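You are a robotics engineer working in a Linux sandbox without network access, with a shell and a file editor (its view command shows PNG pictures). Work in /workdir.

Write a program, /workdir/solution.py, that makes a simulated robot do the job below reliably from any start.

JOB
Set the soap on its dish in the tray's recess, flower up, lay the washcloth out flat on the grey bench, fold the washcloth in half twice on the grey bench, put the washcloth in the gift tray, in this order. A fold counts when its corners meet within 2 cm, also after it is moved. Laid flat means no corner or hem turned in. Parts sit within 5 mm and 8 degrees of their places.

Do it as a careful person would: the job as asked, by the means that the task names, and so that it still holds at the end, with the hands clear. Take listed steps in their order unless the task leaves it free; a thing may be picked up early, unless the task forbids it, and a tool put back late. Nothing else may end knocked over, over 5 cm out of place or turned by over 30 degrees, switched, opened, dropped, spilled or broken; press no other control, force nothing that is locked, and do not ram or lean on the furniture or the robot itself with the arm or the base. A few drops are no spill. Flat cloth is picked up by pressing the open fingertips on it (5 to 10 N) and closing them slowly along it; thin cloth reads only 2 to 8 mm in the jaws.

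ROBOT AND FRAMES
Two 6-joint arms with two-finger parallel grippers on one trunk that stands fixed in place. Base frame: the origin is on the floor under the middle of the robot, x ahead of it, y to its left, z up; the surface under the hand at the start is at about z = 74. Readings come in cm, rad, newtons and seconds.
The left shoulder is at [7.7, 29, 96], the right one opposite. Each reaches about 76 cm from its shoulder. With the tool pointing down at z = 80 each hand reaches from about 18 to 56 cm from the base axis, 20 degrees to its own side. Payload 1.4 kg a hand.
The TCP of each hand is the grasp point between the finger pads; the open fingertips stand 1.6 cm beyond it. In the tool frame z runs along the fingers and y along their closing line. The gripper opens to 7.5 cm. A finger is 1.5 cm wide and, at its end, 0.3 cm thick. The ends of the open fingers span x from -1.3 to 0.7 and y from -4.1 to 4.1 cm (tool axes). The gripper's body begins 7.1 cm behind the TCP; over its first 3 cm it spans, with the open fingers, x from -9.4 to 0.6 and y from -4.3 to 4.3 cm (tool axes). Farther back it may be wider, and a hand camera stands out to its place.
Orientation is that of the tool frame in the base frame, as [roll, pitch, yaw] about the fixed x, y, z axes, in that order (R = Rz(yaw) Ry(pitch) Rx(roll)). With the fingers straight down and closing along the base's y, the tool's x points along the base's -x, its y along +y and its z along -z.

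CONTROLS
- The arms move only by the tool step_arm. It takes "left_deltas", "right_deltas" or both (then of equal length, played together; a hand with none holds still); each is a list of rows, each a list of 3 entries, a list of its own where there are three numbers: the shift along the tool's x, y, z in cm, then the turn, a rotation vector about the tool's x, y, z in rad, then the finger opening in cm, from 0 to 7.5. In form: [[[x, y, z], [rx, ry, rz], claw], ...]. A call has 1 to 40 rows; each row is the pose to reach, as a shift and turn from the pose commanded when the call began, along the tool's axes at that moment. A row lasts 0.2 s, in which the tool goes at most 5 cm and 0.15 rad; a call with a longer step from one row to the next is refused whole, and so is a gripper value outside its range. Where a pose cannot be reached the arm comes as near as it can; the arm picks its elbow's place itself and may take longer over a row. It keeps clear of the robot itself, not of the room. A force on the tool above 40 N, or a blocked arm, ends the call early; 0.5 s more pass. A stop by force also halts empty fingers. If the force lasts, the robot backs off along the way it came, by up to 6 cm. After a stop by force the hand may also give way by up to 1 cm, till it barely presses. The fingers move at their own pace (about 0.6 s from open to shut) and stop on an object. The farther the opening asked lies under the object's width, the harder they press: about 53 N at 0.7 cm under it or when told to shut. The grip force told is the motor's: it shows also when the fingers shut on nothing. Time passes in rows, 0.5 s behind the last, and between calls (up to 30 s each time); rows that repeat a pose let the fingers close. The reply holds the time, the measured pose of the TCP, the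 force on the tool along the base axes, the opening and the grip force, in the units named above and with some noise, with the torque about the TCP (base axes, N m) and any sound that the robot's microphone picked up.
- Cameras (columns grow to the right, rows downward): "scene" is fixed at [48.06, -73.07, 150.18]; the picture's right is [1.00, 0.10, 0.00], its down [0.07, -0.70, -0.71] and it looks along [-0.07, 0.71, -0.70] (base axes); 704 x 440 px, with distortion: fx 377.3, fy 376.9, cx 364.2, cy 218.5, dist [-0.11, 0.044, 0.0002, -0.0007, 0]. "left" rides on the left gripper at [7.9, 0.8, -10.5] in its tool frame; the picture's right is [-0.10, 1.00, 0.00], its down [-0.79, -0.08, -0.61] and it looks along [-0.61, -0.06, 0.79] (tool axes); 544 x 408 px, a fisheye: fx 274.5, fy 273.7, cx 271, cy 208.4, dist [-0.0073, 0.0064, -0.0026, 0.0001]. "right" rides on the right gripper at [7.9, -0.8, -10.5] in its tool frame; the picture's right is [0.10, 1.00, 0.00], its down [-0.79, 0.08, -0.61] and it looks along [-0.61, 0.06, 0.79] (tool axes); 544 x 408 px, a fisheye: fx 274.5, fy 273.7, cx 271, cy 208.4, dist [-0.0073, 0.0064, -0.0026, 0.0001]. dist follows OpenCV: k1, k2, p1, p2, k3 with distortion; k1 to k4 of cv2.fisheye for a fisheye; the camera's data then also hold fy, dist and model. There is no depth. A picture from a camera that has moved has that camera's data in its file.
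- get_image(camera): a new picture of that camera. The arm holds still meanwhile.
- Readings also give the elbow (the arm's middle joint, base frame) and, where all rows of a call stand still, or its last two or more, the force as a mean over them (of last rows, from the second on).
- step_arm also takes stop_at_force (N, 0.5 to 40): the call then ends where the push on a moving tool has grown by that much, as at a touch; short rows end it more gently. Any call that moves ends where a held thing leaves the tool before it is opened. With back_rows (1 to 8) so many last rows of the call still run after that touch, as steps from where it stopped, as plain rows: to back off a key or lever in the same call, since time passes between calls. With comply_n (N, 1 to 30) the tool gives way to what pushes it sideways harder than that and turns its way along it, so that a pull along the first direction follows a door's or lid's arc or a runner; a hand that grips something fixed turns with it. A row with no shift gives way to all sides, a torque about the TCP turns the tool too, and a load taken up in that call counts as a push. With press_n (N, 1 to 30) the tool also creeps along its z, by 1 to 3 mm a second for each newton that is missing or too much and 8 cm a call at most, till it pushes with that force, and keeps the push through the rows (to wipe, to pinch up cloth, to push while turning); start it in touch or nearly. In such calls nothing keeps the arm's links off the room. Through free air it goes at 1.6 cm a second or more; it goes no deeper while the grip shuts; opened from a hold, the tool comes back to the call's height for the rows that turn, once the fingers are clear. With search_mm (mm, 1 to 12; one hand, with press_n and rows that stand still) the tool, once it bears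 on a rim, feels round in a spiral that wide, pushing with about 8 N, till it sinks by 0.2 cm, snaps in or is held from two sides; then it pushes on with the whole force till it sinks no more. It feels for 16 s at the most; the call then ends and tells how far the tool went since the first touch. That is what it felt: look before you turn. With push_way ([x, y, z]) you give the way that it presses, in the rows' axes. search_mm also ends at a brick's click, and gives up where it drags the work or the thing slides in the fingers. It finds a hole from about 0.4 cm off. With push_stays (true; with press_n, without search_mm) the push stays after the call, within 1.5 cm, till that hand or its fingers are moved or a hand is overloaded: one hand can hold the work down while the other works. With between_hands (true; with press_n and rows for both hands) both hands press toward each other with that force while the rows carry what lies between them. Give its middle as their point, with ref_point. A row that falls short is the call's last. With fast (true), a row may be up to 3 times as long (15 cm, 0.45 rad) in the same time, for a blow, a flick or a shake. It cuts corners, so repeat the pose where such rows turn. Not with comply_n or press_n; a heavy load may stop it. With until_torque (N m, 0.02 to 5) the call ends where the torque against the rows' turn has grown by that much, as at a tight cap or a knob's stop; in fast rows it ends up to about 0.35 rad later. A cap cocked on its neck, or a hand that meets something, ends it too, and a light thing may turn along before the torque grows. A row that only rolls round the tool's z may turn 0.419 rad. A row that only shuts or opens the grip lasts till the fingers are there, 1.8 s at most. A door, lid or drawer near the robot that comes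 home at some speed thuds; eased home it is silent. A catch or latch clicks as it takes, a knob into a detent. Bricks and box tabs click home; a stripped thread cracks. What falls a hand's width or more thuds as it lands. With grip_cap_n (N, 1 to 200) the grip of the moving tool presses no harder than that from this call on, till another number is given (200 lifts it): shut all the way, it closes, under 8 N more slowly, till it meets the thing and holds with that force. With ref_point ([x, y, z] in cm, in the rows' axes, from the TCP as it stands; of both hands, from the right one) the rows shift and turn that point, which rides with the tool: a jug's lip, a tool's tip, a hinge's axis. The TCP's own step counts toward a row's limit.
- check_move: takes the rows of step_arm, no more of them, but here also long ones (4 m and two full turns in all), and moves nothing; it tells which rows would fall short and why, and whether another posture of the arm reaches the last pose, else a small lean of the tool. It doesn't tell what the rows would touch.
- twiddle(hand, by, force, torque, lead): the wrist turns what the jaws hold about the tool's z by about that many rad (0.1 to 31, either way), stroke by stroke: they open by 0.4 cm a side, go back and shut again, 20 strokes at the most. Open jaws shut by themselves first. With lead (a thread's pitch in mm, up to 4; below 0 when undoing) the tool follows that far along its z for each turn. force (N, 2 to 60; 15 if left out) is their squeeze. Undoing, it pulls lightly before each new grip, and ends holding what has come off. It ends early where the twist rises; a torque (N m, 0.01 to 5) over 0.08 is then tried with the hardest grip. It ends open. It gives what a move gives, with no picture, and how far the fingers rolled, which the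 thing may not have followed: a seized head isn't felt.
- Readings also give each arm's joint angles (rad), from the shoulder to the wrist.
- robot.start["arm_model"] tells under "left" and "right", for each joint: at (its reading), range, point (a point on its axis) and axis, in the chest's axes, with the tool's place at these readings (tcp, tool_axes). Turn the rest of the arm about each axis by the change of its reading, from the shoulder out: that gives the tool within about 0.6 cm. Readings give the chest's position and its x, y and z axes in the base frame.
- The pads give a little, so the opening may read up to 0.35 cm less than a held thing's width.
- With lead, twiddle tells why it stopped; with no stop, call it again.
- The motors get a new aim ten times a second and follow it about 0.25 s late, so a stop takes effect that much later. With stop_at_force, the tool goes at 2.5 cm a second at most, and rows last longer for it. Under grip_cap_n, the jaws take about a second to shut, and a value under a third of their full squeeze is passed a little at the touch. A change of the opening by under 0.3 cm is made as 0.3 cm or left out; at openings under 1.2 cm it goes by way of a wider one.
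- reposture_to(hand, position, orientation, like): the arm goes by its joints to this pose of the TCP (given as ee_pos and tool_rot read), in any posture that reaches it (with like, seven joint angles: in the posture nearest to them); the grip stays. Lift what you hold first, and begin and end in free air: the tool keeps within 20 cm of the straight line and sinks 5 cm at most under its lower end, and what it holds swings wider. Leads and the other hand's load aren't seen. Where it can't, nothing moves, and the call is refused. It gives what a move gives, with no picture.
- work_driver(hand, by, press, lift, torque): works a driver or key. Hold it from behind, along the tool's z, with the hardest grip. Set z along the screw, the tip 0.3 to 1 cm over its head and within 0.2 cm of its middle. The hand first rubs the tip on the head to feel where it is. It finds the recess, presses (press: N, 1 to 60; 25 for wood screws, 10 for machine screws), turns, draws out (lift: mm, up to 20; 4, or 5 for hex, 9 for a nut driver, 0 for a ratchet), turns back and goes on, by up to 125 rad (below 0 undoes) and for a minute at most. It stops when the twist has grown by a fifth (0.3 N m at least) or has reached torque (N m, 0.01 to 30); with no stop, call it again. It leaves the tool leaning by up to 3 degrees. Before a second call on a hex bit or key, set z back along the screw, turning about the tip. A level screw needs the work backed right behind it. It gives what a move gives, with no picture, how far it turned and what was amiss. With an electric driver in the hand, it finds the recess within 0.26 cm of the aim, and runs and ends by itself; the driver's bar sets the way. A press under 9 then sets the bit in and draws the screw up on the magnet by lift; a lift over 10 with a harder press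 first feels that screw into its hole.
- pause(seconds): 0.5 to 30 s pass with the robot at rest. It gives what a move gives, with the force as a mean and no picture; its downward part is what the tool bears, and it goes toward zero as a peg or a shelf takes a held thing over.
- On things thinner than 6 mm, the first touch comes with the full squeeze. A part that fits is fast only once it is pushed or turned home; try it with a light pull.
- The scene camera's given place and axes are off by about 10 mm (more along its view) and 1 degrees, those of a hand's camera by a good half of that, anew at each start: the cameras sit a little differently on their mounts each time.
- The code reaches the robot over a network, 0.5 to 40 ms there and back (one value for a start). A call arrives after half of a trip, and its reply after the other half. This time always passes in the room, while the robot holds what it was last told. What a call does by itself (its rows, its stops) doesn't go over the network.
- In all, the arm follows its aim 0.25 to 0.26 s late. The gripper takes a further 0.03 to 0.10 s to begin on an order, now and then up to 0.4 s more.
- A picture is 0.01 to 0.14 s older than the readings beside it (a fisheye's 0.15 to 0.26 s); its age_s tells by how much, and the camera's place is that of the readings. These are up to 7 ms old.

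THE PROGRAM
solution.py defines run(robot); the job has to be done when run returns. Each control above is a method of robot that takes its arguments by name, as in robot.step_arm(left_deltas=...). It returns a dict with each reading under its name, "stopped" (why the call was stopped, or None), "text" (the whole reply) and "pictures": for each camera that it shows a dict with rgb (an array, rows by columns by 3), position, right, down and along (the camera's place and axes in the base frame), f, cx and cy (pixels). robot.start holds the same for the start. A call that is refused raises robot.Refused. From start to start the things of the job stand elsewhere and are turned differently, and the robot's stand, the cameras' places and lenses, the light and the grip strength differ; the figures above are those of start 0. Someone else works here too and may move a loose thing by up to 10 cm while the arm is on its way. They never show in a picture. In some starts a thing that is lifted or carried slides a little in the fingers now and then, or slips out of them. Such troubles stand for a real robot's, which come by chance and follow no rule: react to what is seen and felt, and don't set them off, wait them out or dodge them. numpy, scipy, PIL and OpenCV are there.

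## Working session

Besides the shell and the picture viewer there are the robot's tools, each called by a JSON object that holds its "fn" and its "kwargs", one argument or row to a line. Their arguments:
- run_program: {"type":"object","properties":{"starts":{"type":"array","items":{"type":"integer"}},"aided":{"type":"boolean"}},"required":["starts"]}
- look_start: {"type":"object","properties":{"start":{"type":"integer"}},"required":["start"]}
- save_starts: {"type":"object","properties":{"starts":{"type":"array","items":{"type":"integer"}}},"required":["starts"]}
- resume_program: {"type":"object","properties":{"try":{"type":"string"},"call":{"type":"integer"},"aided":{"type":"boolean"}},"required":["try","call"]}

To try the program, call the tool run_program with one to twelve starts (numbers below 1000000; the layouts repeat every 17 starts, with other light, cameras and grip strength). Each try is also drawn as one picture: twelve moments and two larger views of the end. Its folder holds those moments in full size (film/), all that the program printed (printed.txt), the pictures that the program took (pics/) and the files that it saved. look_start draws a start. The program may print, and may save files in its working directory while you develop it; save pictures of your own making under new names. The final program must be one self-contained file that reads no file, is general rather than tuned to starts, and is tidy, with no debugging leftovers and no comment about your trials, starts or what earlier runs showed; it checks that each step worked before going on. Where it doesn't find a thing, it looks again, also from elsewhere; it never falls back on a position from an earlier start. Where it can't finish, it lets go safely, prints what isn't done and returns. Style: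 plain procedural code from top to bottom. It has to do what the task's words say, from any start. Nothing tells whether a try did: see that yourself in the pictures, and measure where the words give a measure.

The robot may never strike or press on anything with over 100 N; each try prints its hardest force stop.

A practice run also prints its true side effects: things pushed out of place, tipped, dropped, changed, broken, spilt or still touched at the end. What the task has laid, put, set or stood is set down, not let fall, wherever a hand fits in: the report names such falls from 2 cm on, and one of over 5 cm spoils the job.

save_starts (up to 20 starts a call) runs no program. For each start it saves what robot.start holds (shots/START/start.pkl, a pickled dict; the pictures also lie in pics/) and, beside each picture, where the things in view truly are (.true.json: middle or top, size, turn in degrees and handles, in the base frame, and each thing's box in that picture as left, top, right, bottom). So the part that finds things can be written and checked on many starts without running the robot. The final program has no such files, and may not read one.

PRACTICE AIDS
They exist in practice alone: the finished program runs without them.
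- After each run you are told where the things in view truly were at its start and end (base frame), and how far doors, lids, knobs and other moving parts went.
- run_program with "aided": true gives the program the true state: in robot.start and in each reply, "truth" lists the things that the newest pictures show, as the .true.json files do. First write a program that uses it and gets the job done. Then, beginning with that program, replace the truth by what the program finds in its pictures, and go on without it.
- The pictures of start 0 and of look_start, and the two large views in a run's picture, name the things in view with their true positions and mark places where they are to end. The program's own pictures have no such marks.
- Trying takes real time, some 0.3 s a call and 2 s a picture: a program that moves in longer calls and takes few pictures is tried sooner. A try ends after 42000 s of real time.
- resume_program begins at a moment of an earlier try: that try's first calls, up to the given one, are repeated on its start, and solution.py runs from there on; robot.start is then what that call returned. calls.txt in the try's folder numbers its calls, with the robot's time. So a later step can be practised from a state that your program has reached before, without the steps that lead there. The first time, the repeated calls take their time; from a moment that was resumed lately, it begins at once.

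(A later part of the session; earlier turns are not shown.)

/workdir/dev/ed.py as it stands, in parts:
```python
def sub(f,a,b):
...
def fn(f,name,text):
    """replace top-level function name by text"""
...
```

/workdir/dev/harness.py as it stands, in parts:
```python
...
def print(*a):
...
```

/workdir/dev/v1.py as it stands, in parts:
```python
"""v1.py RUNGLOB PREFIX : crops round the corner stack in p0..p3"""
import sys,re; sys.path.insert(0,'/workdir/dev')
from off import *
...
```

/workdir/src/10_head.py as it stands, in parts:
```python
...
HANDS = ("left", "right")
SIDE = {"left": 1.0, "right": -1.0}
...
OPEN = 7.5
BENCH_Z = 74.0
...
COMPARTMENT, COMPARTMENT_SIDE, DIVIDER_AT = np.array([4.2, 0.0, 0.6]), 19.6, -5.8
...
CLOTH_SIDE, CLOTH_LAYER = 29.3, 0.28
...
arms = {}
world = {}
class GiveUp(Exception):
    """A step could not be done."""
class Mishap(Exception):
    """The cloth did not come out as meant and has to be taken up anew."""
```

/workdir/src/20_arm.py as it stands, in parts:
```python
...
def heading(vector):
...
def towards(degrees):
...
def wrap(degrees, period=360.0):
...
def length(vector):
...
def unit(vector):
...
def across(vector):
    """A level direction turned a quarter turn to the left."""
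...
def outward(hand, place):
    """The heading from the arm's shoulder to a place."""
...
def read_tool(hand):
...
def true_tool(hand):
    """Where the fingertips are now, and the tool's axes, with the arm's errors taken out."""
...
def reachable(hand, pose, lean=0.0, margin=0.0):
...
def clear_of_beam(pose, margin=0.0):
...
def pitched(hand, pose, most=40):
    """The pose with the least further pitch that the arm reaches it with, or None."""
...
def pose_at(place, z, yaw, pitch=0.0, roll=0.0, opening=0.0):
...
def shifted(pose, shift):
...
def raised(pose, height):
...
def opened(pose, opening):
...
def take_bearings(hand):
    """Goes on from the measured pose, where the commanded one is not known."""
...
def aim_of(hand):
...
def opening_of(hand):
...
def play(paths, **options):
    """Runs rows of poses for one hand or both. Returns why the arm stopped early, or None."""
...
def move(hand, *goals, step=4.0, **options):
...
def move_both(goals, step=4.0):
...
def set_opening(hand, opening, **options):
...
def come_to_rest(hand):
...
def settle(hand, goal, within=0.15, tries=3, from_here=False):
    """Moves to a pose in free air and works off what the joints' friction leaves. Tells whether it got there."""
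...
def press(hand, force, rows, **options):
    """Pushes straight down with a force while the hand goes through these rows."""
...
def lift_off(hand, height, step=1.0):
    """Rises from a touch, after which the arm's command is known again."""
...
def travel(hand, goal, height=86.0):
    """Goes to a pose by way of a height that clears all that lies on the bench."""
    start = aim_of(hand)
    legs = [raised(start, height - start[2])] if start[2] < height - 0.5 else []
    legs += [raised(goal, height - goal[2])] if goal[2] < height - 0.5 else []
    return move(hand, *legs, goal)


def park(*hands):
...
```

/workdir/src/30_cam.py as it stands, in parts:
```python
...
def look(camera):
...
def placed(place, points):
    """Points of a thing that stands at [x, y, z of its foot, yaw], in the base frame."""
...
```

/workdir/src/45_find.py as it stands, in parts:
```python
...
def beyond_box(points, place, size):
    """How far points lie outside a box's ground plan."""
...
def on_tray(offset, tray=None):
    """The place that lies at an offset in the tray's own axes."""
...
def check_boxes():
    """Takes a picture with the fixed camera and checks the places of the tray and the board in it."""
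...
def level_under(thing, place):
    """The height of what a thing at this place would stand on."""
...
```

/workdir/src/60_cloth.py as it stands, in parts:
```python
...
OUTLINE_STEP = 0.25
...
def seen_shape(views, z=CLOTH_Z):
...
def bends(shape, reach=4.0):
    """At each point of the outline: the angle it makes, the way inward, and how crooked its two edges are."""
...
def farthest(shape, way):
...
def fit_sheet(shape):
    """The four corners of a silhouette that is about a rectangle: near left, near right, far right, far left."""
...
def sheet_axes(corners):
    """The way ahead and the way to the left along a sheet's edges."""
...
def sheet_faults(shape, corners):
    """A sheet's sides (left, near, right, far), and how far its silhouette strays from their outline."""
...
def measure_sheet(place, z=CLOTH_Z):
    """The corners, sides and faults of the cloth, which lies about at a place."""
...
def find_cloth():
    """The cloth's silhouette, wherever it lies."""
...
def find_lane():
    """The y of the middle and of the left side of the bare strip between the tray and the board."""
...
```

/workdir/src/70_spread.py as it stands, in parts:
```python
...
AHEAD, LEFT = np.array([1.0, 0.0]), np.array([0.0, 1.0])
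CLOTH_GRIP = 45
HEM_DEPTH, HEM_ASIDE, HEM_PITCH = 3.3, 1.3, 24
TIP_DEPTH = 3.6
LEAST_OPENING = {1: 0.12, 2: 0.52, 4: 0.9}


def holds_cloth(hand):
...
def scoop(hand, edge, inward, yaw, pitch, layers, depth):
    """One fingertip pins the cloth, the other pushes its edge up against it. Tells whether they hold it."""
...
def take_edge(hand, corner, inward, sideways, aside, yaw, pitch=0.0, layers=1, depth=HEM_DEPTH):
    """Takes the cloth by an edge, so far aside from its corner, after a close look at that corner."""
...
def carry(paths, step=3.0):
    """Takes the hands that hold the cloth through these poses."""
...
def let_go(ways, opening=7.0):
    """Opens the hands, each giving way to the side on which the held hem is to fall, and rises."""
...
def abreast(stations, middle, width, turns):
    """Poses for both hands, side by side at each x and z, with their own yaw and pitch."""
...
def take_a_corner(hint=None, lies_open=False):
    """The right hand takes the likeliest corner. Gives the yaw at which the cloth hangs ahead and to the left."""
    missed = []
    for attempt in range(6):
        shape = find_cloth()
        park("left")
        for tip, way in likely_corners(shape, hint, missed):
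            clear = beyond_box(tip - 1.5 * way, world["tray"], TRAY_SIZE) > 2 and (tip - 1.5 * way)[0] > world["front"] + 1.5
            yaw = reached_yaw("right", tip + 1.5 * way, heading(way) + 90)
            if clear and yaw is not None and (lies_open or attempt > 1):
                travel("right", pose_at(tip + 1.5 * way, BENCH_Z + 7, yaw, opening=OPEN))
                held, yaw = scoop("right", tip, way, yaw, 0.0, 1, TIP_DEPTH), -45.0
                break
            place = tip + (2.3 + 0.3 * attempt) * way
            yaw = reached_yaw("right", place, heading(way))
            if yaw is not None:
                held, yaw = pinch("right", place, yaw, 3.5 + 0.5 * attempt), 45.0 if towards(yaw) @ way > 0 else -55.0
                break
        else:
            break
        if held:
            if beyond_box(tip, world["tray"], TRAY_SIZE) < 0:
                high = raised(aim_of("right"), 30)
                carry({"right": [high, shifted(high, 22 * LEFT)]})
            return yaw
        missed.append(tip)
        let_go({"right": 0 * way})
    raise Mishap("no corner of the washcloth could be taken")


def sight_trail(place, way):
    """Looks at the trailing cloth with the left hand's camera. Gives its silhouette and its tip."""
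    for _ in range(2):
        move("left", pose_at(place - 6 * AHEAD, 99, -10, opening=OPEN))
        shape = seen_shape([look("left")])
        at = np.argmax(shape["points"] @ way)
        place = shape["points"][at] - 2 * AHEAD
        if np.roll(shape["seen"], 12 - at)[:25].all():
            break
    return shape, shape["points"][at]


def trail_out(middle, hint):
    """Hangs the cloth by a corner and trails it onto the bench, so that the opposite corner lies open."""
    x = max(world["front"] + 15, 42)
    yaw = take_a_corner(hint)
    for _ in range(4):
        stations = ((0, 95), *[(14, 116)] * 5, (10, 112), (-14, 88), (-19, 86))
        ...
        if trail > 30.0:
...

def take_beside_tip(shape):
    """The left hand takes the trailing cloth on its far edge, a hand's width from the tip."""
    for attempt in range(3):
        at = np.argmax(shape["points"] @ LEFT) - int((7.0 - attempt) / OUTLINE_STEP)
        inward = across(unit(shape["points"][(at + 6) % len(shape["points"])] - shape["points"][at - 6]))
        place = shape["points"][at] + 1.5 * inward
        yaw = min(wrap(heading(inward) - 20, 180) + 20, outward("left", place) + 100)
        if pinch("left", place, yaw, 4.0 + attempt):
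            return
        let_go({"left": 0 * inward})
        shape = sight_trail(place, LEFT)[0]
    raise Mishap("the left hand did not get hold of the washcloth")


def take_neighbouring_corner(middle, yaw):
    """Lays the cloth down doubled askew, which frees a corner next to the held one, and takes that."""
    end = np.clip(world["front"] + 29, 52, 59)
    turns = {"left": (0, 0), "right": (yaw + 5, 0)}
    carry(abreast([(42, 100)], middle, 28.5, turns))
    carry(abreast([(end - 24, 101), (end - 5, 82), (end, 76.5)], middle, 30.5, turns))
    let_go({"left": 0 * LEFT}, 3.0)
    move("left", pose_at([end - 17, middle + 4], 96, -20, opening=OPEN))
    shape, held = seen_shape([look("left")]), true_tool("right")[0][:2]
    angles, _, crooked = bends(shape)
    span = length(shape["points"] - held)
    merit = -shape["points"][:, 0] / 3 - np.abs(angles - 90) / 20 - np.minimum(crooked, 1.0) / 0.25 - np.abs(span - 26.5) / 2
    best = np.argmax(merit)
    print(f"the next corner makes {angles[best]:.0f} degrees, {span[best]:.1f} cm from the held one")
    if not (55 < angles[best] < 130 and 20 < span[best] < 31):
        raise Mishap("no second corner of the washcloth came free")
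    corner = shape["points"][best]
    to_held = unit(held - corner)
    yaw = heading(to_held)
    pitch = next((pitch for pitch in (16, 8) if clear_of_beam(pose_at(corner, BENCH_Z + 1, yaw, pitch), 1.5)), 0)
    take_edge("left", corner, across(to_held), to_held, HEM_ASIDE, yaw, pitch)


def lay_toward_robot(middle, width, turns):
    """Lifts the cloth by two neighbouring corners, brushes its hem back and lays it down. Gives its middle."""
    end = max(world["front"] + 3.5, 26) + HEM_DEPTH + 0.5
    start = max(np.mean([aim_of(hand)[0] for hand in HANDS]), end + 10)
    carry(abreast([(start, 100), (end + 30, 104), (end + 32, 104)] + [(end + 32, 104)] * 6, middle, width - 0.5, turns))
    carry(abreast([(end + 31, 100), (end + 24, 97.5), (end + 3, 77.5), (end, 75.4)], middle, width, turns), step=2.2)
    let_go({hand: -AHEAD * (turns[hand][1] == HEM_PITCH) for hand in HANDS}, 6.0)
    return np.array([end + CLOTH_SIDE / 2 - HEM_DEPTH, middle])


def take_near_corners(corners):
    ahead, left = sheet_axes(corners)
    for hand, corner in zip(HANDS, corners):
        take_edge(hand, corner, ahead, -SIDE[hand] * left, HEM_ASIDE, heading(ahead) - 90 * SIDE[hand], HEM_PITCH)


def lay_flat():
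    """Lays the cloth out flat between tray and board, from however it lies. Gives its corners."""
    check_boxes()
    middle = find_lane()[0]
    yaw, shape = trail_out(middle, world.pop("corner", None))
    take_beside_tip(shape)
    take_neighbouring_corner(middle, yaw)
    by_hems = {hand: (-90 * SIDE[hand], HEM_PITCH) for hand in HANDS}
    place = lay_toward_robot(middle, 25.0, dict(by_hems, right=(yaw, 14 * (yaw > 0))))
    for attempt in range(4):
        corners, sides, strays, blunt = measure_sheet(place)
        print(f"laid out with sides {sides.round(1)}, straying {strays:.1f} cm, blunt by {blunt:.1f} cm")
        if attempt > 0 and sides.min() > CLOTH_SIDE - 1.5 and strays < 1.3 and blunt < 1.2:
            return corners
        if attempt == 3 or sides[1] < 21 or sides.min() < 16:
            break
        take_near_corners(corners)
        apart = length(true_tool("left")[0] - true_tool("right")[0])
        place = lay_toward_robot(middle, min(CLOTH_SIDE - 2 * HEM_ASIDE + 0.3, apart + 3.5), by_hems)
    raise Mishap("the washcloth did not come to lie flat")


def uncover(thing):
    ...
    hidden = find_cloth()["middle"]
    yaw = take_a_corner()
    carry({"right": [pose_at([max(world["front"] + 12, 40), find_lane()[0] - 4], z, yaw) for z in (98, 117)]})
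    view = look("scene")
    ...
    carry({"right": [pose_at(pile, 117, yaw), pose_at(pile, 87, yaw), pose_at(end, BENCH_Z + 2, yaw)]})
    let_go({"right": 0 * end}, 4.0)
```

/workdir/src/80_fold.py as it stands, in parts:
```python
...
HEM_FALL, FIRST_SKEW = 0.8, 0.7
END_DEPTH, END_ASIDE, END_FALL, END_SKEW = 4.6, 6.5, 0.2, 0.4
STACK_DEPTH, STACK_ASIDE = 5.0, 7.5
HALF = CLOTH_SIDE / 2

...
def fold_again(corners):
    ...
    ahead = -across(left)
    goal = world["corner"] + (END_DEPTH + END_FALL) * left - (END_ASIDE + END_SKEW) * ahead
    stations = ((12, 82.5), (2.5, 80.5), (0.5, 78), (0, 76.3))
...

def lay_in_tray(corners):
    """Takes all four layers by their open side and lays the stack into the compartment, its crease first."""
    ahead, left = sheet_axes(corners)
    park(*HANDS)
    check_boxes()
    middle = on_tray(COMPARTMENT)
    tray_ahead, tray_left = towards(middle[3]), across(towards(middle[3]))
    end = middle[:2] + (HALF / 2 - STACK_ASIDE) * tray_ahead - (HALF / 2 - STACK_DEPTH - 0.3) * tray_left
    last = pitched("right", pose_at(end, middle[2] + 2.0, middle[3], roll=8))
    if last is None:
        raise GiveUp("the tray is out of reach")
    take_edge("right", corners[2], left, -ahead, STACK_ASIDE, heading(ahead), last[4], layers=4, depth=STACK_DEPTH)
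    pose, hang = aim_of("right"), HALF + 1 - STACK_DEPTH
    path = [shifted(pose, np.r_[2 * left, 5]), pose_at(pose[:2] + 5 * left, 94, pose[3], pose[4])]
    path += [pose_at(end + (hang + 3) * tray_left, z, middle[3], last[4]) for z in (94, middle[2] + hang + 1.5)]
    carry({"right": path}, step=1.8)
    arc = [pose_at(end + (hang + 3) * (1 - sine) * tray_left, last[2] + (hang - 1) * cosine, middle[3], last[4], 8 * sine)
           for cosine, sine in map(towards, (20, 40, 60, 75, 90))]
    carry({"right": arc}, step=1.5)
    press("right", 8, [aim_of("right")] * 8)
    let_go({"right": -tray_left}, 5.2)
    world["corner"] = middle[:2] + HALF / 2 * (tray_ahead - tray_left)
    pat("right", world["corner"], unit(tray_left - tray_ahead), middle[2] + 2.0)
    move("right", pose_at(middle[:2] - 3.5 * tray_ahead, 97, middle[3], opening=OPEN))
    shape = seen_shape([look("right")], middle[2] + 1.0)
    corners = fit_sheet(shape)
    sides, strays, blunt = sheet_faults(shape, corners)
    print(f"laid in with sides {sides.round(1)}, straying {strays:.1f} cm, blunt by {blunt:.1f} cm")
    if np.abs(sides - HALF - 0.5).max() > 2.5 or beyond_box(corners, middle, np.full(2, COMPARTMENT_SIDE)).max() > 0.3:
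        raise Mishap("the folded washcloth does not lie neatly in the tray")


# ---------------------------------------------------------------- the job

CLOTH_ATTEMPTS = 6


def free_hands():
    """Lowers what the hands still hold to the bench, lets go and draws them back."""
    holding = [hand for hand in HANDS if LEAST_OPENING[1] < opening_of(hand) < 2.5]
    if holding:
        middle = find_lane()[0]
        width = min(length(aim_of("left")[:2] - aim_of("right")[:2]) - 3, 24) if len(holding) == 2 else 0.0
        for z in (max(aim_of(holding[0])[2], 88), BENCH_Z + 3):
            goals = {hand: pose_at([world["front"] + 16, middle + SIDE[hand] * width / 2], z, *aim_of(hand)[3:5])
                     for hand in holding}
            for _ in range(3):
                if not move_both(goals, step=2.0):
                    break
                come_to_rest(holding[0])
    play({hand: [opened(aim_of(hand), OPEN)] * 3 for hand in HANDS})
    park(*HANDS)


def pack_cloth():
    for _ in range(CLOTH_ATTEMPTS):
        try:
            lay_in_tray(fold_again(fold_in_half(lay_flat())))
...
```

View /workdir/viz/a.png

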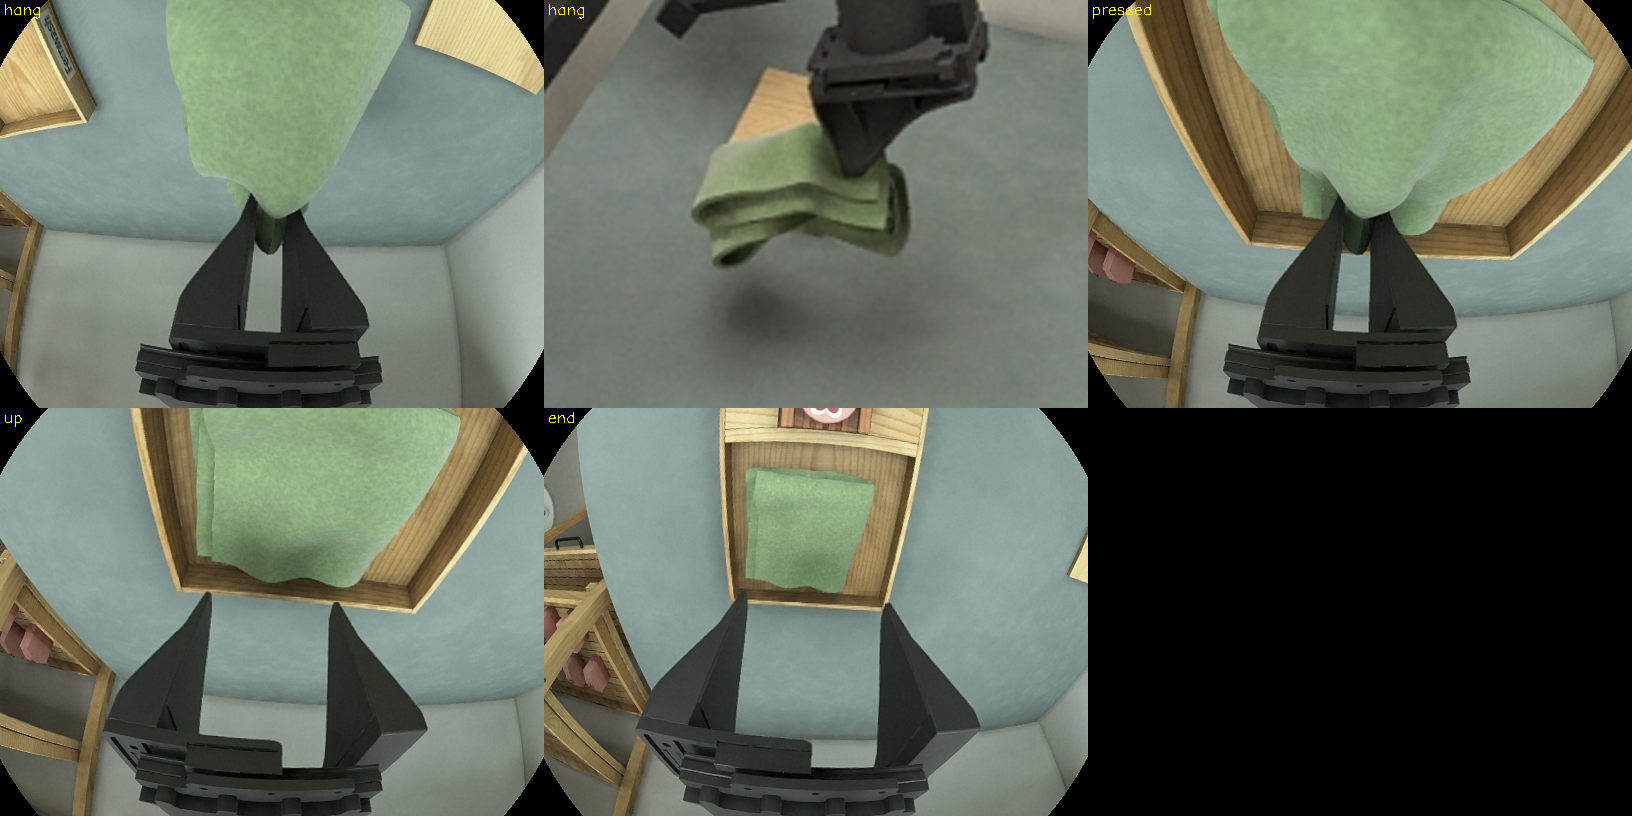

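```bash
cd /workdir; cat dev/ed.py; sed -n 1,75p src/50_things.py
```

```text
def sub(f,a,b):
    f='/workdir/src/'+f if '/' not in f else f
    s=open(f).read(); assert s.count(a)==1,(f,a,s.count(a)); open(f,'w').write(s.replace(a,b))
def fn(f,name,text):
    """replace top-level function name by text"""
    import re
    f='/workdir/src/'+f; s=open(f).read(); m=re.search(r'^def %s\(.*?(?=^\S|\Z)'%name,s[0:],re.S|re.M)
    a=s.index('def %s('%name); m=re.search(r'\n\n\n|\Z',s[a:]); b=a+m.start()
    open(f,'w').write(s[:a]+text.strip('\n')+(s[b:] if m.group() else '\n'))

# ---------------------------------------------------------------- moving the dish and the soap

WIDTH = {"dish": DISH_SIZE[0], "soap": 2 * SOAP_RADIUS}
GRIP_HEIGHT = 1.1
PITCHES = (0, 6, -6, 12, -12, 18, -18, 24, 30, 36)


def room_around(thing, place):
    """For each point of the bench, the distance to the nearest thing but this one, and to the cloth."""
    view = look("scene")
    cloth = mapped(view, "cloth", BENCH_Z + 1.0) > 0.5
    taken = cloth | (mapped(view, "dish", BENCH_Z + 1.2) > 0.5) | (mapped(view, "soap", BENCH_Z + 1.2) > 0.5)
    taken &= length(MAP - place[:2]) > (5.6 if thing == "dish" else 3.6)
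    taken = cv2.morphologyEx(taken.astype(np.uint8), cv2.MORPH_OPEN, np.ones((3, 3), np.uint8)) > 0
    taken |= beyond_box(MAP, world["tray"], TRAY_SIZE) < 0
    world.update(room=distance_to(taken), heap=cv2.morphologyEx(cloth.astype(np.uint8), cv2.MORPH_OPEN, np.ones((9, 9), np.uint8)))


def over_rim(points):
    """Whether points lie over the tray's walls or its ledge, or nearly."""
    return ((beyond_box(points, world["tray"], TRAY_SIZE) < 0.4)
            & (beyond_box(points, on_tray(COMPARTMENT), np.full(2, COMPARTMENT_SIDE)) > -0.4))


def finger_marks(pose):
    """The ground plan of the open fingers, up to the height of the tray's rim."""
    front = 1.8 + 2.3 * np.tan(np.radians(max(28 - pose[4], 0)))
    return placed(pose[:4], [[ahead, aside, 0] for aside in (-4.2, 4.2) for ahead in (-0.3, front / 2, front)])


def grips(hand, thing, place, pitch, spare=0.0):
    """The poses of this pitch, with reach to spare, in which a hand holds a thing at a place; the roomiest first."""
    out = outward(hand, place)
    turns = wrap(place[3] + np.array([90, -90]) - out) if thing == "dish" else np.arange(-105, 106, 15)
    poses = [np.r_[place[:2], place[2] + GRIP_HEIGHT + abs(pitch) / 150, out + turn, pitch, 0, OPEN] for turn in turns]
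    poses = [pose for pose in poses
             if (pose[2] > BENCH_Z + TRAY_SIZE[2] or not over_rim(finger_marks(pose)).any())
             and clear_of_beam(pose, spare)
             and all(reachable(hand, raised(pose, up), margin=spare / 9) for up in (0, 4))]

    def cramped(pose):
        failures = sum(length(pose[:2] - other[:2]) < 2 and abs(pose[3] - other[3]) < 20 for other in state["failed"])
        return failures - min(on_map(world["room"], finger_marks(pose)[::3]).min(), 1.5) + abs(pose[3] - out) / 200

    return sorted(poses, key=cramped)


def common_pitch(hand, thing, places, spare):
    """The least pitch with which a hand holds a thing upright at all these places, or None."""
    return next((pitch for pitch in PITCHES if all(grips(hand, thing, place, pitch, spare) for place in places)), None)


def free_places(thing):
    """Places on the bare bench with room for a thing, the nearest to the right arm first."""
    room = np.minimum(world["room"], MAP[..., 0] - max(world["front"], BEAM_FRONT + 2))
    if world["board"] is not None:
        room = np.minimum(room, beyond_box(MAP, world["board"], BOARD_SIZE) + 1.0)
    points, room = MAP[::6, ::6].reshape(-1, 2), room[::6, ::6].ravel()
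    cost = length(points - arms["right"]["base"][:2]).clip(45) + length(points - arms["left"]["base"][:2]).clip(45)
    cost += 4 * np.maximum((7.0 if thing == "dish" else 5.5) - room, 0) + 0.05 * points[:, 1]
    return [np.r_[points[i], BENCH_Z, 0] for i in np.argsort(cost)[:150] if room[i] > (4.5 if thing == "dish" else 3.5)]


def plan_move(thing, place, goal, spare):
    """The next move toward a goal, as hand, pitch and where to set the thing down; None if it is out of reach."""
    direct = common_pitch("right", thing, (place, goal), spare)
    if direct is not None and direct <= 24:
        return "right", direct, goal
    best = (np.inf, None)
    for spot in free_places(thing)[:12] if common_pitch("left", thing, [place], spare) is not None else []:
        for yaw in range(-90, 90, 15) if thing == "dish" else (0,):
            stop = np.r_[spot[:3], yaw]
            second = common_pitch("right", thing, (stop, goal), spare)
            first = None if second is None else common_pitch("left", thing, (place, stop), spare)
```

```bash
cd /workdir; sed -n 75,310p src/50_things.py
```

```text
            first = None if second is None else common_pitch("left", thing, (place, stop), spare)
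            if first is not None and abs(first) + 2 * abs(second) < best[0]:
                best = abs(first) + 2 * abs(second), ("left", first, stop)
        if best[0] <= 24:
            break
    if direct is not None and 2 * direct <= best[0] + 12:
        return "right", direct, goal
    return best[1]


def draw_nearer(thing, place):
    """Draws a thing that no grip reaches toward the bench's middle, with the fingertips pressed on top of it."""
    hand = min(HANDS, key=lambda hand: length(place[:2] - arms[hand]["base"][:2]))
    out = outward(hand, place)
    middle = np.array([max(world["front"] + 9, 36), 8 * SIDE[hand]])
    ways = [towards(heading(middle - place[:2]) + turn) for turn in sorted(range(-75, 76, 15), key=abs)]
    room = world["room"] if world["board"] is None else np.minimum(
        world["room"], np.abs(beyond_box(MAP, world["board"], BOARD_SIZE)))
    room = np.minimum(room, MAP[..., 0] - world["front"])

    def merit(way):
        past_tray = beyond_box(place[:2] + np.outer([3, 6, 9], way), world["tray"], TRAY_SIZE).min()
        return min(on_map(room, [place[:2] + 9 * way])[0], 6.0) + 3 * min(past_tray, 3.0) + way @ ways[0]

    way = max(ways, key=merit)
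    top = place[2] + (DISH_SLATS if thing == "dish" else SOAP_HEIGHT)
    pose = pitched(hand, np.r_[place[:2], top + 1.2, out, 0, 0, 2.0], most=50)
    if pose is None:
        raise GiveUp(f"the {thing} is out of reach")
    if travel(hand, raised(pose, 3)) or not settle(hand, pose, within=0.3):
        return
    start = aim_of(hand)
    press(hand, 6, [start] * 8 + line(start, shifted(start, 9 * way), step=0.6))
    lift_off(hand, 5.0, step=2.0)


def holds(hand, thing):
    return abs(opening_of(hand) - WIDTH[thing] + 0.15) < 0.5


def sight_near(hand, thing, place):
    """The place of a thing that is expected close under the hand, or None."""
    view = look(hand)
    found, overlap = fit_thing(view, thing, place)
    if overlap < 0.85 or length(found[:2] - place[:2]) > 2.5:
        found = spot_thing(view, thing)
    if found is None:
        return None
    lying, overlap = fit_thing(view, thing, found, free_height=True)
    return lying if lying[2] > found[2] + 0.9 and overlap > 0.8 else found


def pick_up(hand, thing, place, pitch):
    """Grips a thing and lifts it a little. Tells whether the hand holds it."""
    for _ in range(3):
        poses = grips(hand, thing, place, pitch)
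        if not poses:
            return False
        near = length(aim_of(hand)[:2] - place[:2]) < 4 and abs(aim_of(hand)[3] - poses[0][3]) < 20
        if (move if near else travel)(hand, raised(poses[0], 4.0)):
            return False
        expected, place = place, sight_near(hand, thing, place)
        if place is None:
            return False
        if length(place[:2] - expected[:2]) < 1.5:
            break
    poses = grips(hand, thing, place, pitch)
    if not poses:
        return False
    pose = min(poses, key=lambda pose: abs(pose[3] - aim_of(hand)[3]))
    if not settle(hand, raised(pose, 2.2), within=0.2):
        return False
    blocked = move(hand, shifted(aim_of(hand), pose[:3] - true_tool(hand)[0]), step=0.8)
    if not blocked and true_tool(hand)[0][2] < pose[2] + 0.7:
        settle(hand, pose, tries=1, from_here=True)
        set_opening(hand, 0.0, grip_cap_n=35)
        state["readings"].update(state["robot"].pause(seconds=0.5))
        state["held"] = in_hand(hand, place)
        if holds(hand, thing) and not move(hand, raised(aim_of(hand), 1.5), step=1.0) and holds(hand, thing):
            return True
    release(hand)
    return False


def in_hand(hand, place):
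    """A held thing's place from the fingertips, along the hand's heading. The jaws centre and square it."""
    pose = true_pose(hand)
    return np.r_[(place[:2] - pose[:2]) @ towards(pose[3]), 0, place[2] - pose[2], 90]


def check_in_hand(hand, thing):
    """Measures again where the held thing sits in the fingers."""
    view, pose = look(hand), true_pose(hand)
    expected = np.r_[placed(pose[:4], state["held"][:3]), pose[3] + 90]
    found, overlap = fit_thing(view, thing, expected)
    if overlap > 0.75:
        state["held"] = in_hand(hand, found)
    return view


def release(hand):
    play({hand: [opened(aim_of(hand), opening) for opening in (6.2, 6.8, OPEN, OPEN)]})
    lift_off(hand, 4.5, step=1.5)


def carrying_height(start, goal):
    """How high a thing's foot is carried: over the tray's rim, and over the cloth where that lies in the way."""
    way = np.linspace(start[:2], goal[:2], 40)
    over_cloth = on_map(distance_to(world["heap"] > 0), way).min() < 1.5
    over_tray = beyond_box(way, world["tray"], TRAY_SIZE).min() < 5
    over_others = on_map(world["room"], way).min() < 4
    return max(BENCH_Z + (7.5 if over_cloth else 4.4 if over_tray else 4.0 if over_others else 2.0), goal[2] + 1.5)


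def holding_pose(hand, thing, goal, pitch):
    """The pose in which the hand has the held thing at a goal, or None."""
    poses = grips(hand, thing, goal, pitch)
    if not poses:
        return None
    pose = min(poses, key=lambda pose: abs(pose[3] - aim_of(hand)[3]))
    return np.r_[goal[:3] - yawed(pose[3]) @ state["held"][:3], pose[3:6], 0.0]


def bring_over(hand, thing, goal, pitch):
    """Carries the held thing to just above a goal. Gives the picture taken there, or None."""
    pose, start = holding_pose(hand, thing, goal, pitch), aim_of(hand)
    if pose is None:
        return None
    above = raised(pose, carrying_height(start, goal) - goal[2])
    start[2] = max(start[2], above[2])
    if move(hand, start, above, raised(pose, 1.2), step=2.5) or not holds(hand, thing):
        return None
    return check_in_hand(hand, thing)


def set_down(hand, thing, goal, pitch, within=0.3, feel=False):
    """Lowers the held thing onto its goal, where asked feeling for the recess, and lets go of it."""
    pose = holding_pose(hand, thing, goal, pitch)
    if pose is None or not settle(hand, raised(pose, 1.0), within) or not holds(hand, thing):
        return False
    rows = [aim_of(hand)] * 7
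    if feel:
        turns = np.linspace(0, 2.5, 21)
        radii = np.interp(turns, [0, 1.5, 2.25, 2.5], [0, 1, 1, 0])
        rows += [shifted(rows[0], yawed(goal[3])[:2, :2] @ (radius * towards(360 * turn) * [0.4, 0.6]))
                 for turn, radius in zip(turns, radii)] + rows[:2]
    press(hand, 3, rows)
    release(hand)
    return True


def goal_of(thing, tray=None):
    return on_tray(RECESS if thing == "dish" else world["dish"] + UP * DISH_SLATS, tray)


def set_into_tray(hand, thing, pitch):
    """Sets the held thing down in its place, by where the hand's camera sees the tray."""
    for _ in range(3):
        view = bring_over(hand, thing, goal_of(thing), pitch)
        if view is None:
            return False
        tray, share = refine_box([view], world["tray"], TRAY_SIZE)
        if share > 0.25:
            return set_down(hand, thing, goal_of(thing, tray), pitch, within=0.08, feel=thing == "dish")
        move(hand, raised(aim_of(hand), 12))
        follow_box(look(hand), "tray", TRAY_SIZE)
    return False


def set_on_bench(hand, thing, place, pitch):
    return bring_over(hand, thing, place, pitch) is not None and set_down(hand, thing, place, pitch)


def seated(thing, place):
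    """Looks at a thing in the tray from close by and tells whether it sits in its place."""
    goal = goal_of(thing)
    if length(place[:2] - goal[:2]) > 2.0:
        return False
    views = []
    for yaw, pitch in ((0, 0), (60, 10)):
        travel("right", pose_at(goal[:2] + 3 * towards(goal[3] + yaw), goal[2] + 9, goal[3] + yaw, pitch, opening=OPEN))
        views.append(look("right"))
    misses = []
    for view in views:
        tray = refine_box([view], world["tray"], TRAY_SIZE, (10, 6, 3))[0]
        goal = goal_of(thing, tray)
        place, overlap = fit_thing(view, thing, goal)
        if overlap < 0.7:
            return False
        misses.append(np.r_[(place[:3] - goal[:3]) @ yawed(goal[3]), wrap(place[3] - goal[3], 180)])
    miss = np.mean(misses, 0)
    print(f"the {thing} is {miss[0]:.2f}, {miss[1]:.2f} cm from its place")
    if thing == "dish":
        world["dish"] = RECESS + miss[:3] / 2
    elif not shows_flower(views[-1], place):
        raise GiveUp("the soap does not lie flower up")
    return np.abs(miss[:2]).max() < 0.3 and abs(miss[3]) < 5


def put_in_tray(thing):
    """Brings the dish into the recess, or the soap onto the dish, by as many moves as that takes."""
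    spare = 0.8
    for _ in range(12):
        place = find_thing(thing)
        if place is None:
            uncover(thing)
            continue
        room_around(thing, place)
        if seated(thing, place):
            return
        plan = plan_move(thing, place, goal_of(thing), spare)
        if plan is None:
            draw_nearer(thing, place)
            continue
        hand, pitch, stop = plan
        if not pick_up(hand, thing, place, pitch):
            state["failed"].append(aim_of(hand))
            spare = min(spare + 0.3, 1.7)
            continue
        done = set_into_tray(hand, thing, pitch) if hand == "right" else set_on_bench(hand, thing, stop, pitch)
        if not done and not (holds(hand, thing) and set_on_bench(hand, thing, place, pitch)):
            put_down_here(hand, thing)
    raise GiveUp(f"the {thing} would not sit in its place")


def put_down_here(hand, thing):
    """Ends a move that went wrong: what the hand still holds is lowered till it stands."""
    if holds(hand, thing):
        press(hand, 3, [aim_of(hand)] * 30)
    release(hand)
```

```bash
cd /workdir; cp -r src /tmp/src_ctx6; cat > /tmp/e1.py <<'E'
import sys; sys.path.insert(0,'/workdir/dev')
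from ed import *
sub('20_arm.py','''    """Goes to a pose by way of a height that clears all that lies on the bench."""
    start = aim_of(hand)
''','''    """Goes to a pose by way of a height that clears all that lies on the bench."""
    if length(read_tool(hand)[0] - arms[hand]["sent"][0]) > 1.8:
        take_bearings(hand)
    start = aim_of(hand)
''')
F='70_spread.py'
sub(F,'''LEAST_OPENING = {1: 0.12, 2: 0.52, 4: 0.9}
''','''LEAST_OPENING = {1: 0.12, 2: 0.52, 4: 0.9}
PINCH_FORCE = {1: 8, 4: 12}
''')
fn(F,'pinch','''
def pinch(hand, place, yaw, opening, pitch=0.0, layers=1):
    """Presses the open fingertips on the cloth and closes them along it. Tells whether they hold it."""
    level = level_under("cloth", np.asarray(place)) + CLOTH_LAYER * (2 * layers - 1)
    poses = (pitched(hand, pose_at(place, level + 1.0, yaw + turn, pitch, opening=opening))
             for turn in (0, 15, -15, 30, -30, 45, -45))
    pose = next((pose for pose in poses if pose is not None), None)
    if pose is None or travel(hand, raised(pose, 3), height=level + 8) or not settle(hand, pose, 0.25, tries=2):
        return False
    openings = [opening] * (7 + layers) + list(np.arange(opening - 0.4, 1.2 + 0.2 * layers, -0.4)) + [0] * 4
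    press(hand, PINCH_FORCE[layers], [opened(aim_of(hand), gap) for gap in openings], grip_cap_n=CLOTH_GRIP)
    lift_off(hand, 2.0)
    return opening_of(hand) > LEAST_OPENING[layers]


def smooth_out(hand, opening):
    """Presses a pinched stack down and opens the fingers along it, which flattens the ridge between them."""
    press(hand, 10, [aim_of(hand)] * 15)
    gap = opening_of(hand)
    openings = [gap + 0.6] * 6 + list(np.arange(gap + 1.0, opening, 0.4)) + [opening] * 2
    press(hand, 10, [opened(aim_of(hand), gap) for gap in openings])
    lift_off(hand, 7.0, step=1.5)
''')
sub(F,'''    """The right hand takes the likeliest corner. Gives the yaw at which the cloth hangs ahead and to the left."""''',
'''    """The right hand takes the likeliest corner. Gives the yaws for trailing the cloth and for spreading it.

    With the first, the cloth's upper face looks to the left; with the second, it hangs ahead and to the left.
    """''')
sub(F,'''held, yaw = scoop("right", tip, way, yaw, 0.0, 1, TIP_DEPTH), -45.0''','''held, yaws = scoop("right", tip, way, yaw, 0.0, 1, TIP_DEPTH), (-10.0, -45.0)''')
sub(F,'''                held, yaw = pinch("right", place, yaw, 3.5 + 0.5 * attempt), 45.0 if towards(yaw) @ way > 0 else -55.0
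''','''                held = pinch("right", place, yaw, 3.5 + 0.5 * attempt)
                yaws = (75.0, 45.0) if towards(yaw) @ way > 0 else (-65.0, -55.0)
''')
sub(F,'''            return yaw
        missed''','''            return yaws
        missed''')
fn(F,'sight_trail','''
def sight_trail(place):
    """Looks at the trailing cloth with the left hand's camera. Gives its silhouette and its tip."""
    for _ in range(2):
        travel("left", pose_at(place - 6 * AHEAD, 99, -10, opening=OPEN))
        shape = seen_shape([look("left")])
        at = np.argmax(shape["points"] @ LEFT)
        place = shape["points"][at] - 2 * AHEAD
        if np.roll(shape["seen"], 12 - at)[:25].all():
            break
    return shape, shape["points"][at]
''')
fn(F,'trail_out','''
def trail_out(middle, yaw):
    """Hangs the cloth from the right hand and drags it along the bench. Gives its silhouette and its length."""
    start = np.array([max(world["front"] + 15, 42), min(middle + 18, 19)])
    stations = [(start - way * LEFT, z) for way, z in ((14, 95), *[(0, 116)] * 5, (4, 113), (40, 88), (44, 86))]
    carry({"right": [pose_at(place, z, max(yaw, outward("right", place) - 105)) for place, z in stations]})
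    shape, tip = sight_trail(start - 5 * LEFT)
    trail = length(tip - stations[-1][0])
    print(f"the cloth trails {trail:.1f} cm")
    return shape, trail


def take_lowest_corner(middle, trail):
    """What hangs lowest is a corner: trailed the other way, it comes to lie before the right hand, which takes it."""
    park("left")
    top = min(BENCH_Z + max(trail, 18.0) + 7, 116)
    stations = ((-11, 116), *[(-13, top)] * 5, (3, top - 12), (14, top - 20), (14, 77))
    carry({"right": [pose_at([max(world["front"] + 13, 40), middle + y], z, 20) for y, z in stations]})
    let_go({"right": 0 * LEFT}, 4.0)
    return take_a_corner(farthest(find_cloth(), -LEFT), lies_open=True)
''')
fn(F,'take_beside_tip','''
def take_beside_tip(shape):
    """The left hand takes the trailing cloth on its far edge, a hand's width from the tip. Tells whether it did."""
    for attempt in range(3):
        points = shape["points"]
        at = np.argmax(points @ LEFT) - int((7.0 - attempt) / OUTLINE_STEP)
        inward = across(unit(points[(at + 6) % len(points)] - points[at - 6]))
        place = points[at] + 1.5 * inward
        yaw = min(wrap(heading(inward) - 20, 180) + 20, outward("left", place) + 100)
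        if pinch("left", place, yaw, 4.0 + attempt):
            return True
        let_go({"left": 0 * inward})
        shape = sight_trail(place)[0]
    return False
''')
fn(F,'take_neighbouring_corner','''
def take_neighbouring_corner(middle, yaw):
    """Drags the cloth down doubled askew, which frees a corner next to the held one, and takes that.

    Gives the distance between the two corners, or None where no corner came free.
    """
    middle, end = max(middle, -6.0), np.clip(world["front"] + 29, 57, 59)
    turns = {"left": (0, 0), "right": (yaw + 5, 0)}
    carry(abreast([(42, 101)], middle, 28.5, turns))
    carry(abreast([(26, 102)] * 4 + [(29, 99), (end - 6, 80), (end, 76.5)], middle, 30.5, turns))
    let_go({"left": 0 * LEFT}, 3.0)
    move("left", pose_at([end - 19, middle + 4], 96, -20, opening=OPEN))
    shape, held = seen_shape([look("left")]), true_tool("right")[0][:2]
    angles, _, crooked = bends(shape)
    span = length(shape["points"] - held)
    best = np.argmin(shape["points"][:, 0] / 3 + np.abs(angles - 90) / 20 + np.minimum(crooked, 1.0) / 0.25
                     + np.abs(span - 26.5) / 2)
    print(f"the next corner makes {angles[best]:.0f} degrees, {span[best]:.1f} cm from the held one")
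    if not (55 < angles[best] < 130 and 20 < span[best] < 30):
        return None
    corner = shape["points"][best]
    to_held = unit(held - corner)
    yaw = heading(to_held)
    pitch = next((pitch for pitch in (24, 16, 8) if clear_of_beam(pose_at(corner, BENCH_Z + 1, yaw, pitch), 1.5)), 0)
    take_edge("left", corner, across(to_held), to_held, HEM_ASIDE, yaw, pitch)
    return span[best]


def take_two_corners(middle):
    """Gets two neighbouring corners into the hands. Gives the right hand's yaw and the corners' distance."""
    yaws = take_a_corner(world.pop("corner", None))
    for _ in range(5):
        shape, trail = trail_out(middle, yaws[0])
        if trail > 31.0 and take_beside_tip(shape):
            span = take_neighbouring_corner(middle, yaws[1])
            if span is not None:
                return yaws[1], span
        yaws = take_lowest_corner(middle, trail)
    raise Mishap("two neighbouring corners of the washcloth were not found")
''')
sub(F,'''    return np.array([end + CLOTH_SIDE / 2 - HEM_DEPTH, middle])''','''    world["corner"] = np.array([end - HEM_DEPTH, middle + CLOTH_SIDE / 2])
    return world["corner"] + CLOTH_SIDE / 2 * (AHEAD - LEFT)''')
fn(F,'lay_flat','''
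def lay_flat():
    """Lays the cloth out flat between tray and board, from however it lies. Gives its corners."""
    check_boxes()
    middle = find_lane()[0]
    yaw, span = take_two_corners(middle)
    by_hems = {hand: (-90 * SIDE[hand], HEM_PITCH) for hand in HANDS}
    place = lay_toward_robot(middle, min(span + 0.5, 25.0), dict(by_hems, right=(yaw, 14 * (yaw > 0))))
    shortest = 14.5
    for attempt in range(5):
        corners, sides, strays, blunt = measure_sheet(place)
        print(f"laid out with sides {sides.round(1)}, straying {strays:.1f} cm, blunt by {blunt:.1f} cm")
        if attempt > 0 and sides.min() > CLOTH_SIDE - 1.5 and strays < 1.3 and blunt < 1.2:
            return corners
        if attempt == 4 or sides[1] < 21 or sides.min() < min(shortest + 1.5, CLOTH_SIDE - 3):
            break
        shortest = sides.min()
        take_near_corners(corners)
        apart = length(true_tool("left")[0] - true_tool("right")[0])
        place = lay_toward_robot(middle, min(CLOTH_SIDE - 2 * HEM_ASIDE + 0.3, apart + 3.5), by_hems)
    raise Mishap("the washcloth did not come to lie flat")
''')
sub(F,'''    yaw = take_a_corner()
''','''    yaw = take_a_corner()[1]
''')
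sub(F,'''    let_go({"right": 0 * end}, 4.0)''','''    let_go({"right": 0 * end}, 4.0)
    world["corner"] = end + 1.5 * unit(end - pile)''')
G='80_fold.py'
sub(G,'''END_DEPTH, END_ASIDE, END_FALL, END_SKEW = 4.6, 6.5, 0.2, 0.4
STACK_DEPTH, STACK_ASIDE = 5.0, 7.5
''','''END_DEPTH, END_ASIDE, END_FALL = 4.6, 6.5, 0.2
STACK_GRIP, STACK_OPENING = np.array([4.2, -2.0]), 6.5
''')
sub(G,'(END_ASIDE + END_SKEW) * ahead','END_ASIDE * ahead')
fn(G,'lay_in_tray','''
def lay_in_tray(corners):
    """Pinches all four layers beside their corners, so that these stay together, and lays the stack in."""
    ahead, left = sheet_axes(corners)
    park(*HANDS)
    check_boxes()
    middle = on_tray(COMPARTMENT)
    end = placed(middle, np.r_[STACK_GRIP + [-0.5, 0.5], 2.5])
    last = pitched("right", pose_at(end, end[2] - 1.0, middle[3]))
    if last is None:
        raise GiveUp("the tray is out of reach")
    if not pinch("right", corners.mean(0) + STACK_GRIP @ [ahead, left], heading(ahead), STACK_OPENING, last[4], layers=4):
        raise Mishap("the folded washcloth was not taken whole")
    pose = aim_of("right")
    turn = middle[3] + pose[3] - heading(ahead)
    path = [shifted(pose, np.r_[left - ahead, 5]), pose_at(pose[:2] + 3 * (left - ahead), 90, *pose[3:5])]
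    path += [pose_at(placed(middle * [0, 0, 0, 1], [-back, aside, 0]) + end, z, turn, pose[4])
             for back, aside, z in ((3, 3.5, 90), (2.5, 3.5, 85), (1, 2, 81), (0, 0, end[2]))]
    carry({"right": path}, step=1.6)
    smooth_out("right", STACK_OPENING)
    world["corner"] = placed(middle, [HALF / 2, -HALF / 2, 0])[:2]
    check_in_tray(middle)


def check_in_tray(middle):
    """Looks down at the stack, from as near as the hand stays upright, and sees that it lies square inside."""
    poses = [pose_at(placed(middle, [-back, 0, 0]), 96, middle[3], opening=OPEN) for back in np.arange(4.0, 16.0)]
    travel("right", next((pose for pose in poses if reachable("right", pose, 8.0)), poses[-1]))
    shape = seen_shape([look("right")], middle[2] + 1.2)
    corners = fit_sheet(shape)
    sides, strays, blunt = sheet_faults(shape, corners)
    print(f"laid in with sides {sides.round(1)}, straying {strays:.1f} cm, blunt by {blunt:.1f} cm")
    if np.abs(sides - HALF).max() > 3.0 or beyond_box(corners, middle, np.full(2, COMPARTMENT_SIDE)).max() > 0.8:
        raise Mishap("the folded washcloth does not lie neatly in the tray")
''')
fn(G,'free_hands','''
def free_hands():
    """Lowers what the hands still hold to the bench, lets go and draws them back."""
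    holding = [hand for hand in HANDS if LEAST_OPENING[1] < opening_of(hand) < 2.5]
    for hand in set(HANDS) - set(holding):
        set_opening(hand, OPEN)
        park(hand)
    if holding:
        middle = find_lane()[0]
        width = min(length(aim_of("left")[:2] - aim_of("right")[:2]) - 3, 24) if len(holding) == 2 else 0.0
        for z in (max(aim_of(holding[0])[2], 88), BENCH_Z + 3):
            goals = {hand: pose_at([world["front"] + 16, middle + SIDE[hand] * width / 2], z, *aim_of(hand)[3:5])
                     for hand in holding}
            for _ in range(3):
                if not move_both(goals, step=2.0):
                    break
                come_to_rest(holding[0])
        play({hand: [opened(aim_of(hand), OPEN)] * 3 for hand in holding})
        park(*holding)
''')
E
python3 /tmp/e1.py; cat src/45_find.py | sed -n 1,60p; grep -n "def level_under" -A10 src/45_find.py; grep -n "def check_boxes" -A16 src/45_find.py
```

```text
# ---------------------------------------------------------------- seeing the bench, the dish and the soap

MAP_CELL = 0.2
MAP = make_grid((10, -60), (80, 55), MAP_CELL)


def mapped(view, layer, z):
    """A picture's layer on the map of the bench; NaN where the robot hides it or the picture ends."""
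    return top_view(view, np.where(view["dark"] > 0, np.nan, view[layer]), MAP, z)


def on_map(layer, points):
    return map_coordinates(np.asarray(layer, np.float32), np.moveaxis((np.asarray(points)[..., :2] - MAP[0, 0]) / MAP_CELL, -1, 0),
                           order=1, mode="nearest")


def distance_to(mask):
    return cv2.distanceTransform((~mask).astype(np.uint8), cv2.DIST_L2, 5) * MAP_CELL


def beyond_box(points, place, size):
    """How far points lie outside a box's ground plan."""
    return (np.abs((np.asarray(points)[..., :2] - place[:2]) @ yawed(place[3])[:2, :2]) - size[:2] / 2).max(-1)


def on_tray(offset, tray=None):
    """The place that lies at an offset in the tray's own axes."""
    tray = world["tray"] if tray is None else tray
    return np.r_[placed(tray, offset), tray[3]]


def find_front_edge(view):
    bare = np.nan_to_num(top_view(view, view["bench"], MAP, BENCH_Z)).mean(1)
    rise = gaussian_filter1d(bare, 3, order=1)
    return MAP[np.argmax(rise * (MAP[:, 0, 0] < world["tray"][0] - 12)), 0, 0]


def follow_box(view, name, size):
    """Follows the tray or the board in a picture if it has been moved."""
    place, share = refine_box([view], world[name], size, (4, 3))
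    if share < 0.45:
        found, score = find_box([view], size, avoid=world["tray"] if name == "board" else None)
        if score > 0.4:
            place, share = max((place, share), refine_box([view], found, size), key=lambda fit: fit[1])
    change = length(place[:2] - world[name][:2]) + abs(wrap(place[3] - world[name][3], 180)) / 4
    if share > 0.3 and change > 0.6:
        world[name] = np.r_[place[:3], world[name][3] + wrap(place[3] - world[name][3], 180)]


def check_boxes():
    """Takes a picture with the fixed camera and checks the places of the tray and the board in it."""
    view = look("scene")
    follow_box(view, "tray", TRAY_SIZE)
    if world["board"] is not None:
        follow_box(view, "board", BOARD_SIZE)
    return view


def level_under(thing, place):
60:def level_under(thing, place):
61-    """The height of what a thing at this place would stand on."""
62-    if beyond_box(place, world["tray"], TRAY_SIZE) < 0:
63-        if length(place[:2] - on_tray(RECESS)[:2]) < 2.0:
64-            return BENCH_Z + RECESS[2] + DISH_SLATS * (thing == "soap")
65-        in_compartment = (place[:2] - world["tray"][:2]) @ towards(world["tray"][3]) > DIVIDER_AT
66-        return BENCH_Z + (COMPARTMENT[2] if in_compartment else TRAY_SIZE[2])
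67-    on_board = world["board"] is not None and beyond_box(place, world["board"], BOARD_SIZE) < 0
68-    return BENCH_Z + BOARD_SIZE[2] * on_board
69-
70-
51:def check_boxes():
52-    """Takes a picture with the fixed camera and checks the places of the tray and the board in it."""
53-    view = look("scene")
54-    follow_box(view, "tray", TRAY_SIZE)
55-    if world["board"] is not None:
56-        follow_box(view, "board", BOARD_SIZE)
57-    return view
58-
59-
60-def level_under(thing, place):
61-    """The height of what a thing at this place would stand on."""
62-    if beyond_box(place, world["tray"], TRAY_SIZE) < 0:
63-        if length(place[:2] - on_tray(RECESS)[:2]) < 2.0:
64-            return BENCH_Z + RECESS[2] + DISH_SLATS * (thing == "soap")
65-        in_compartment = (place[:2] - world["tray"][:2]) @ towards(world["tray"][3]) > DIVIDER_AT
66-        return BENCH_Z + (COMPARTMENT[2] if in_compartment else TRAY_SIZE[2])
67-    on_board = world["board"] is not None and beyond_box(place, world["board"], BOARD_SIZE) < 0
```

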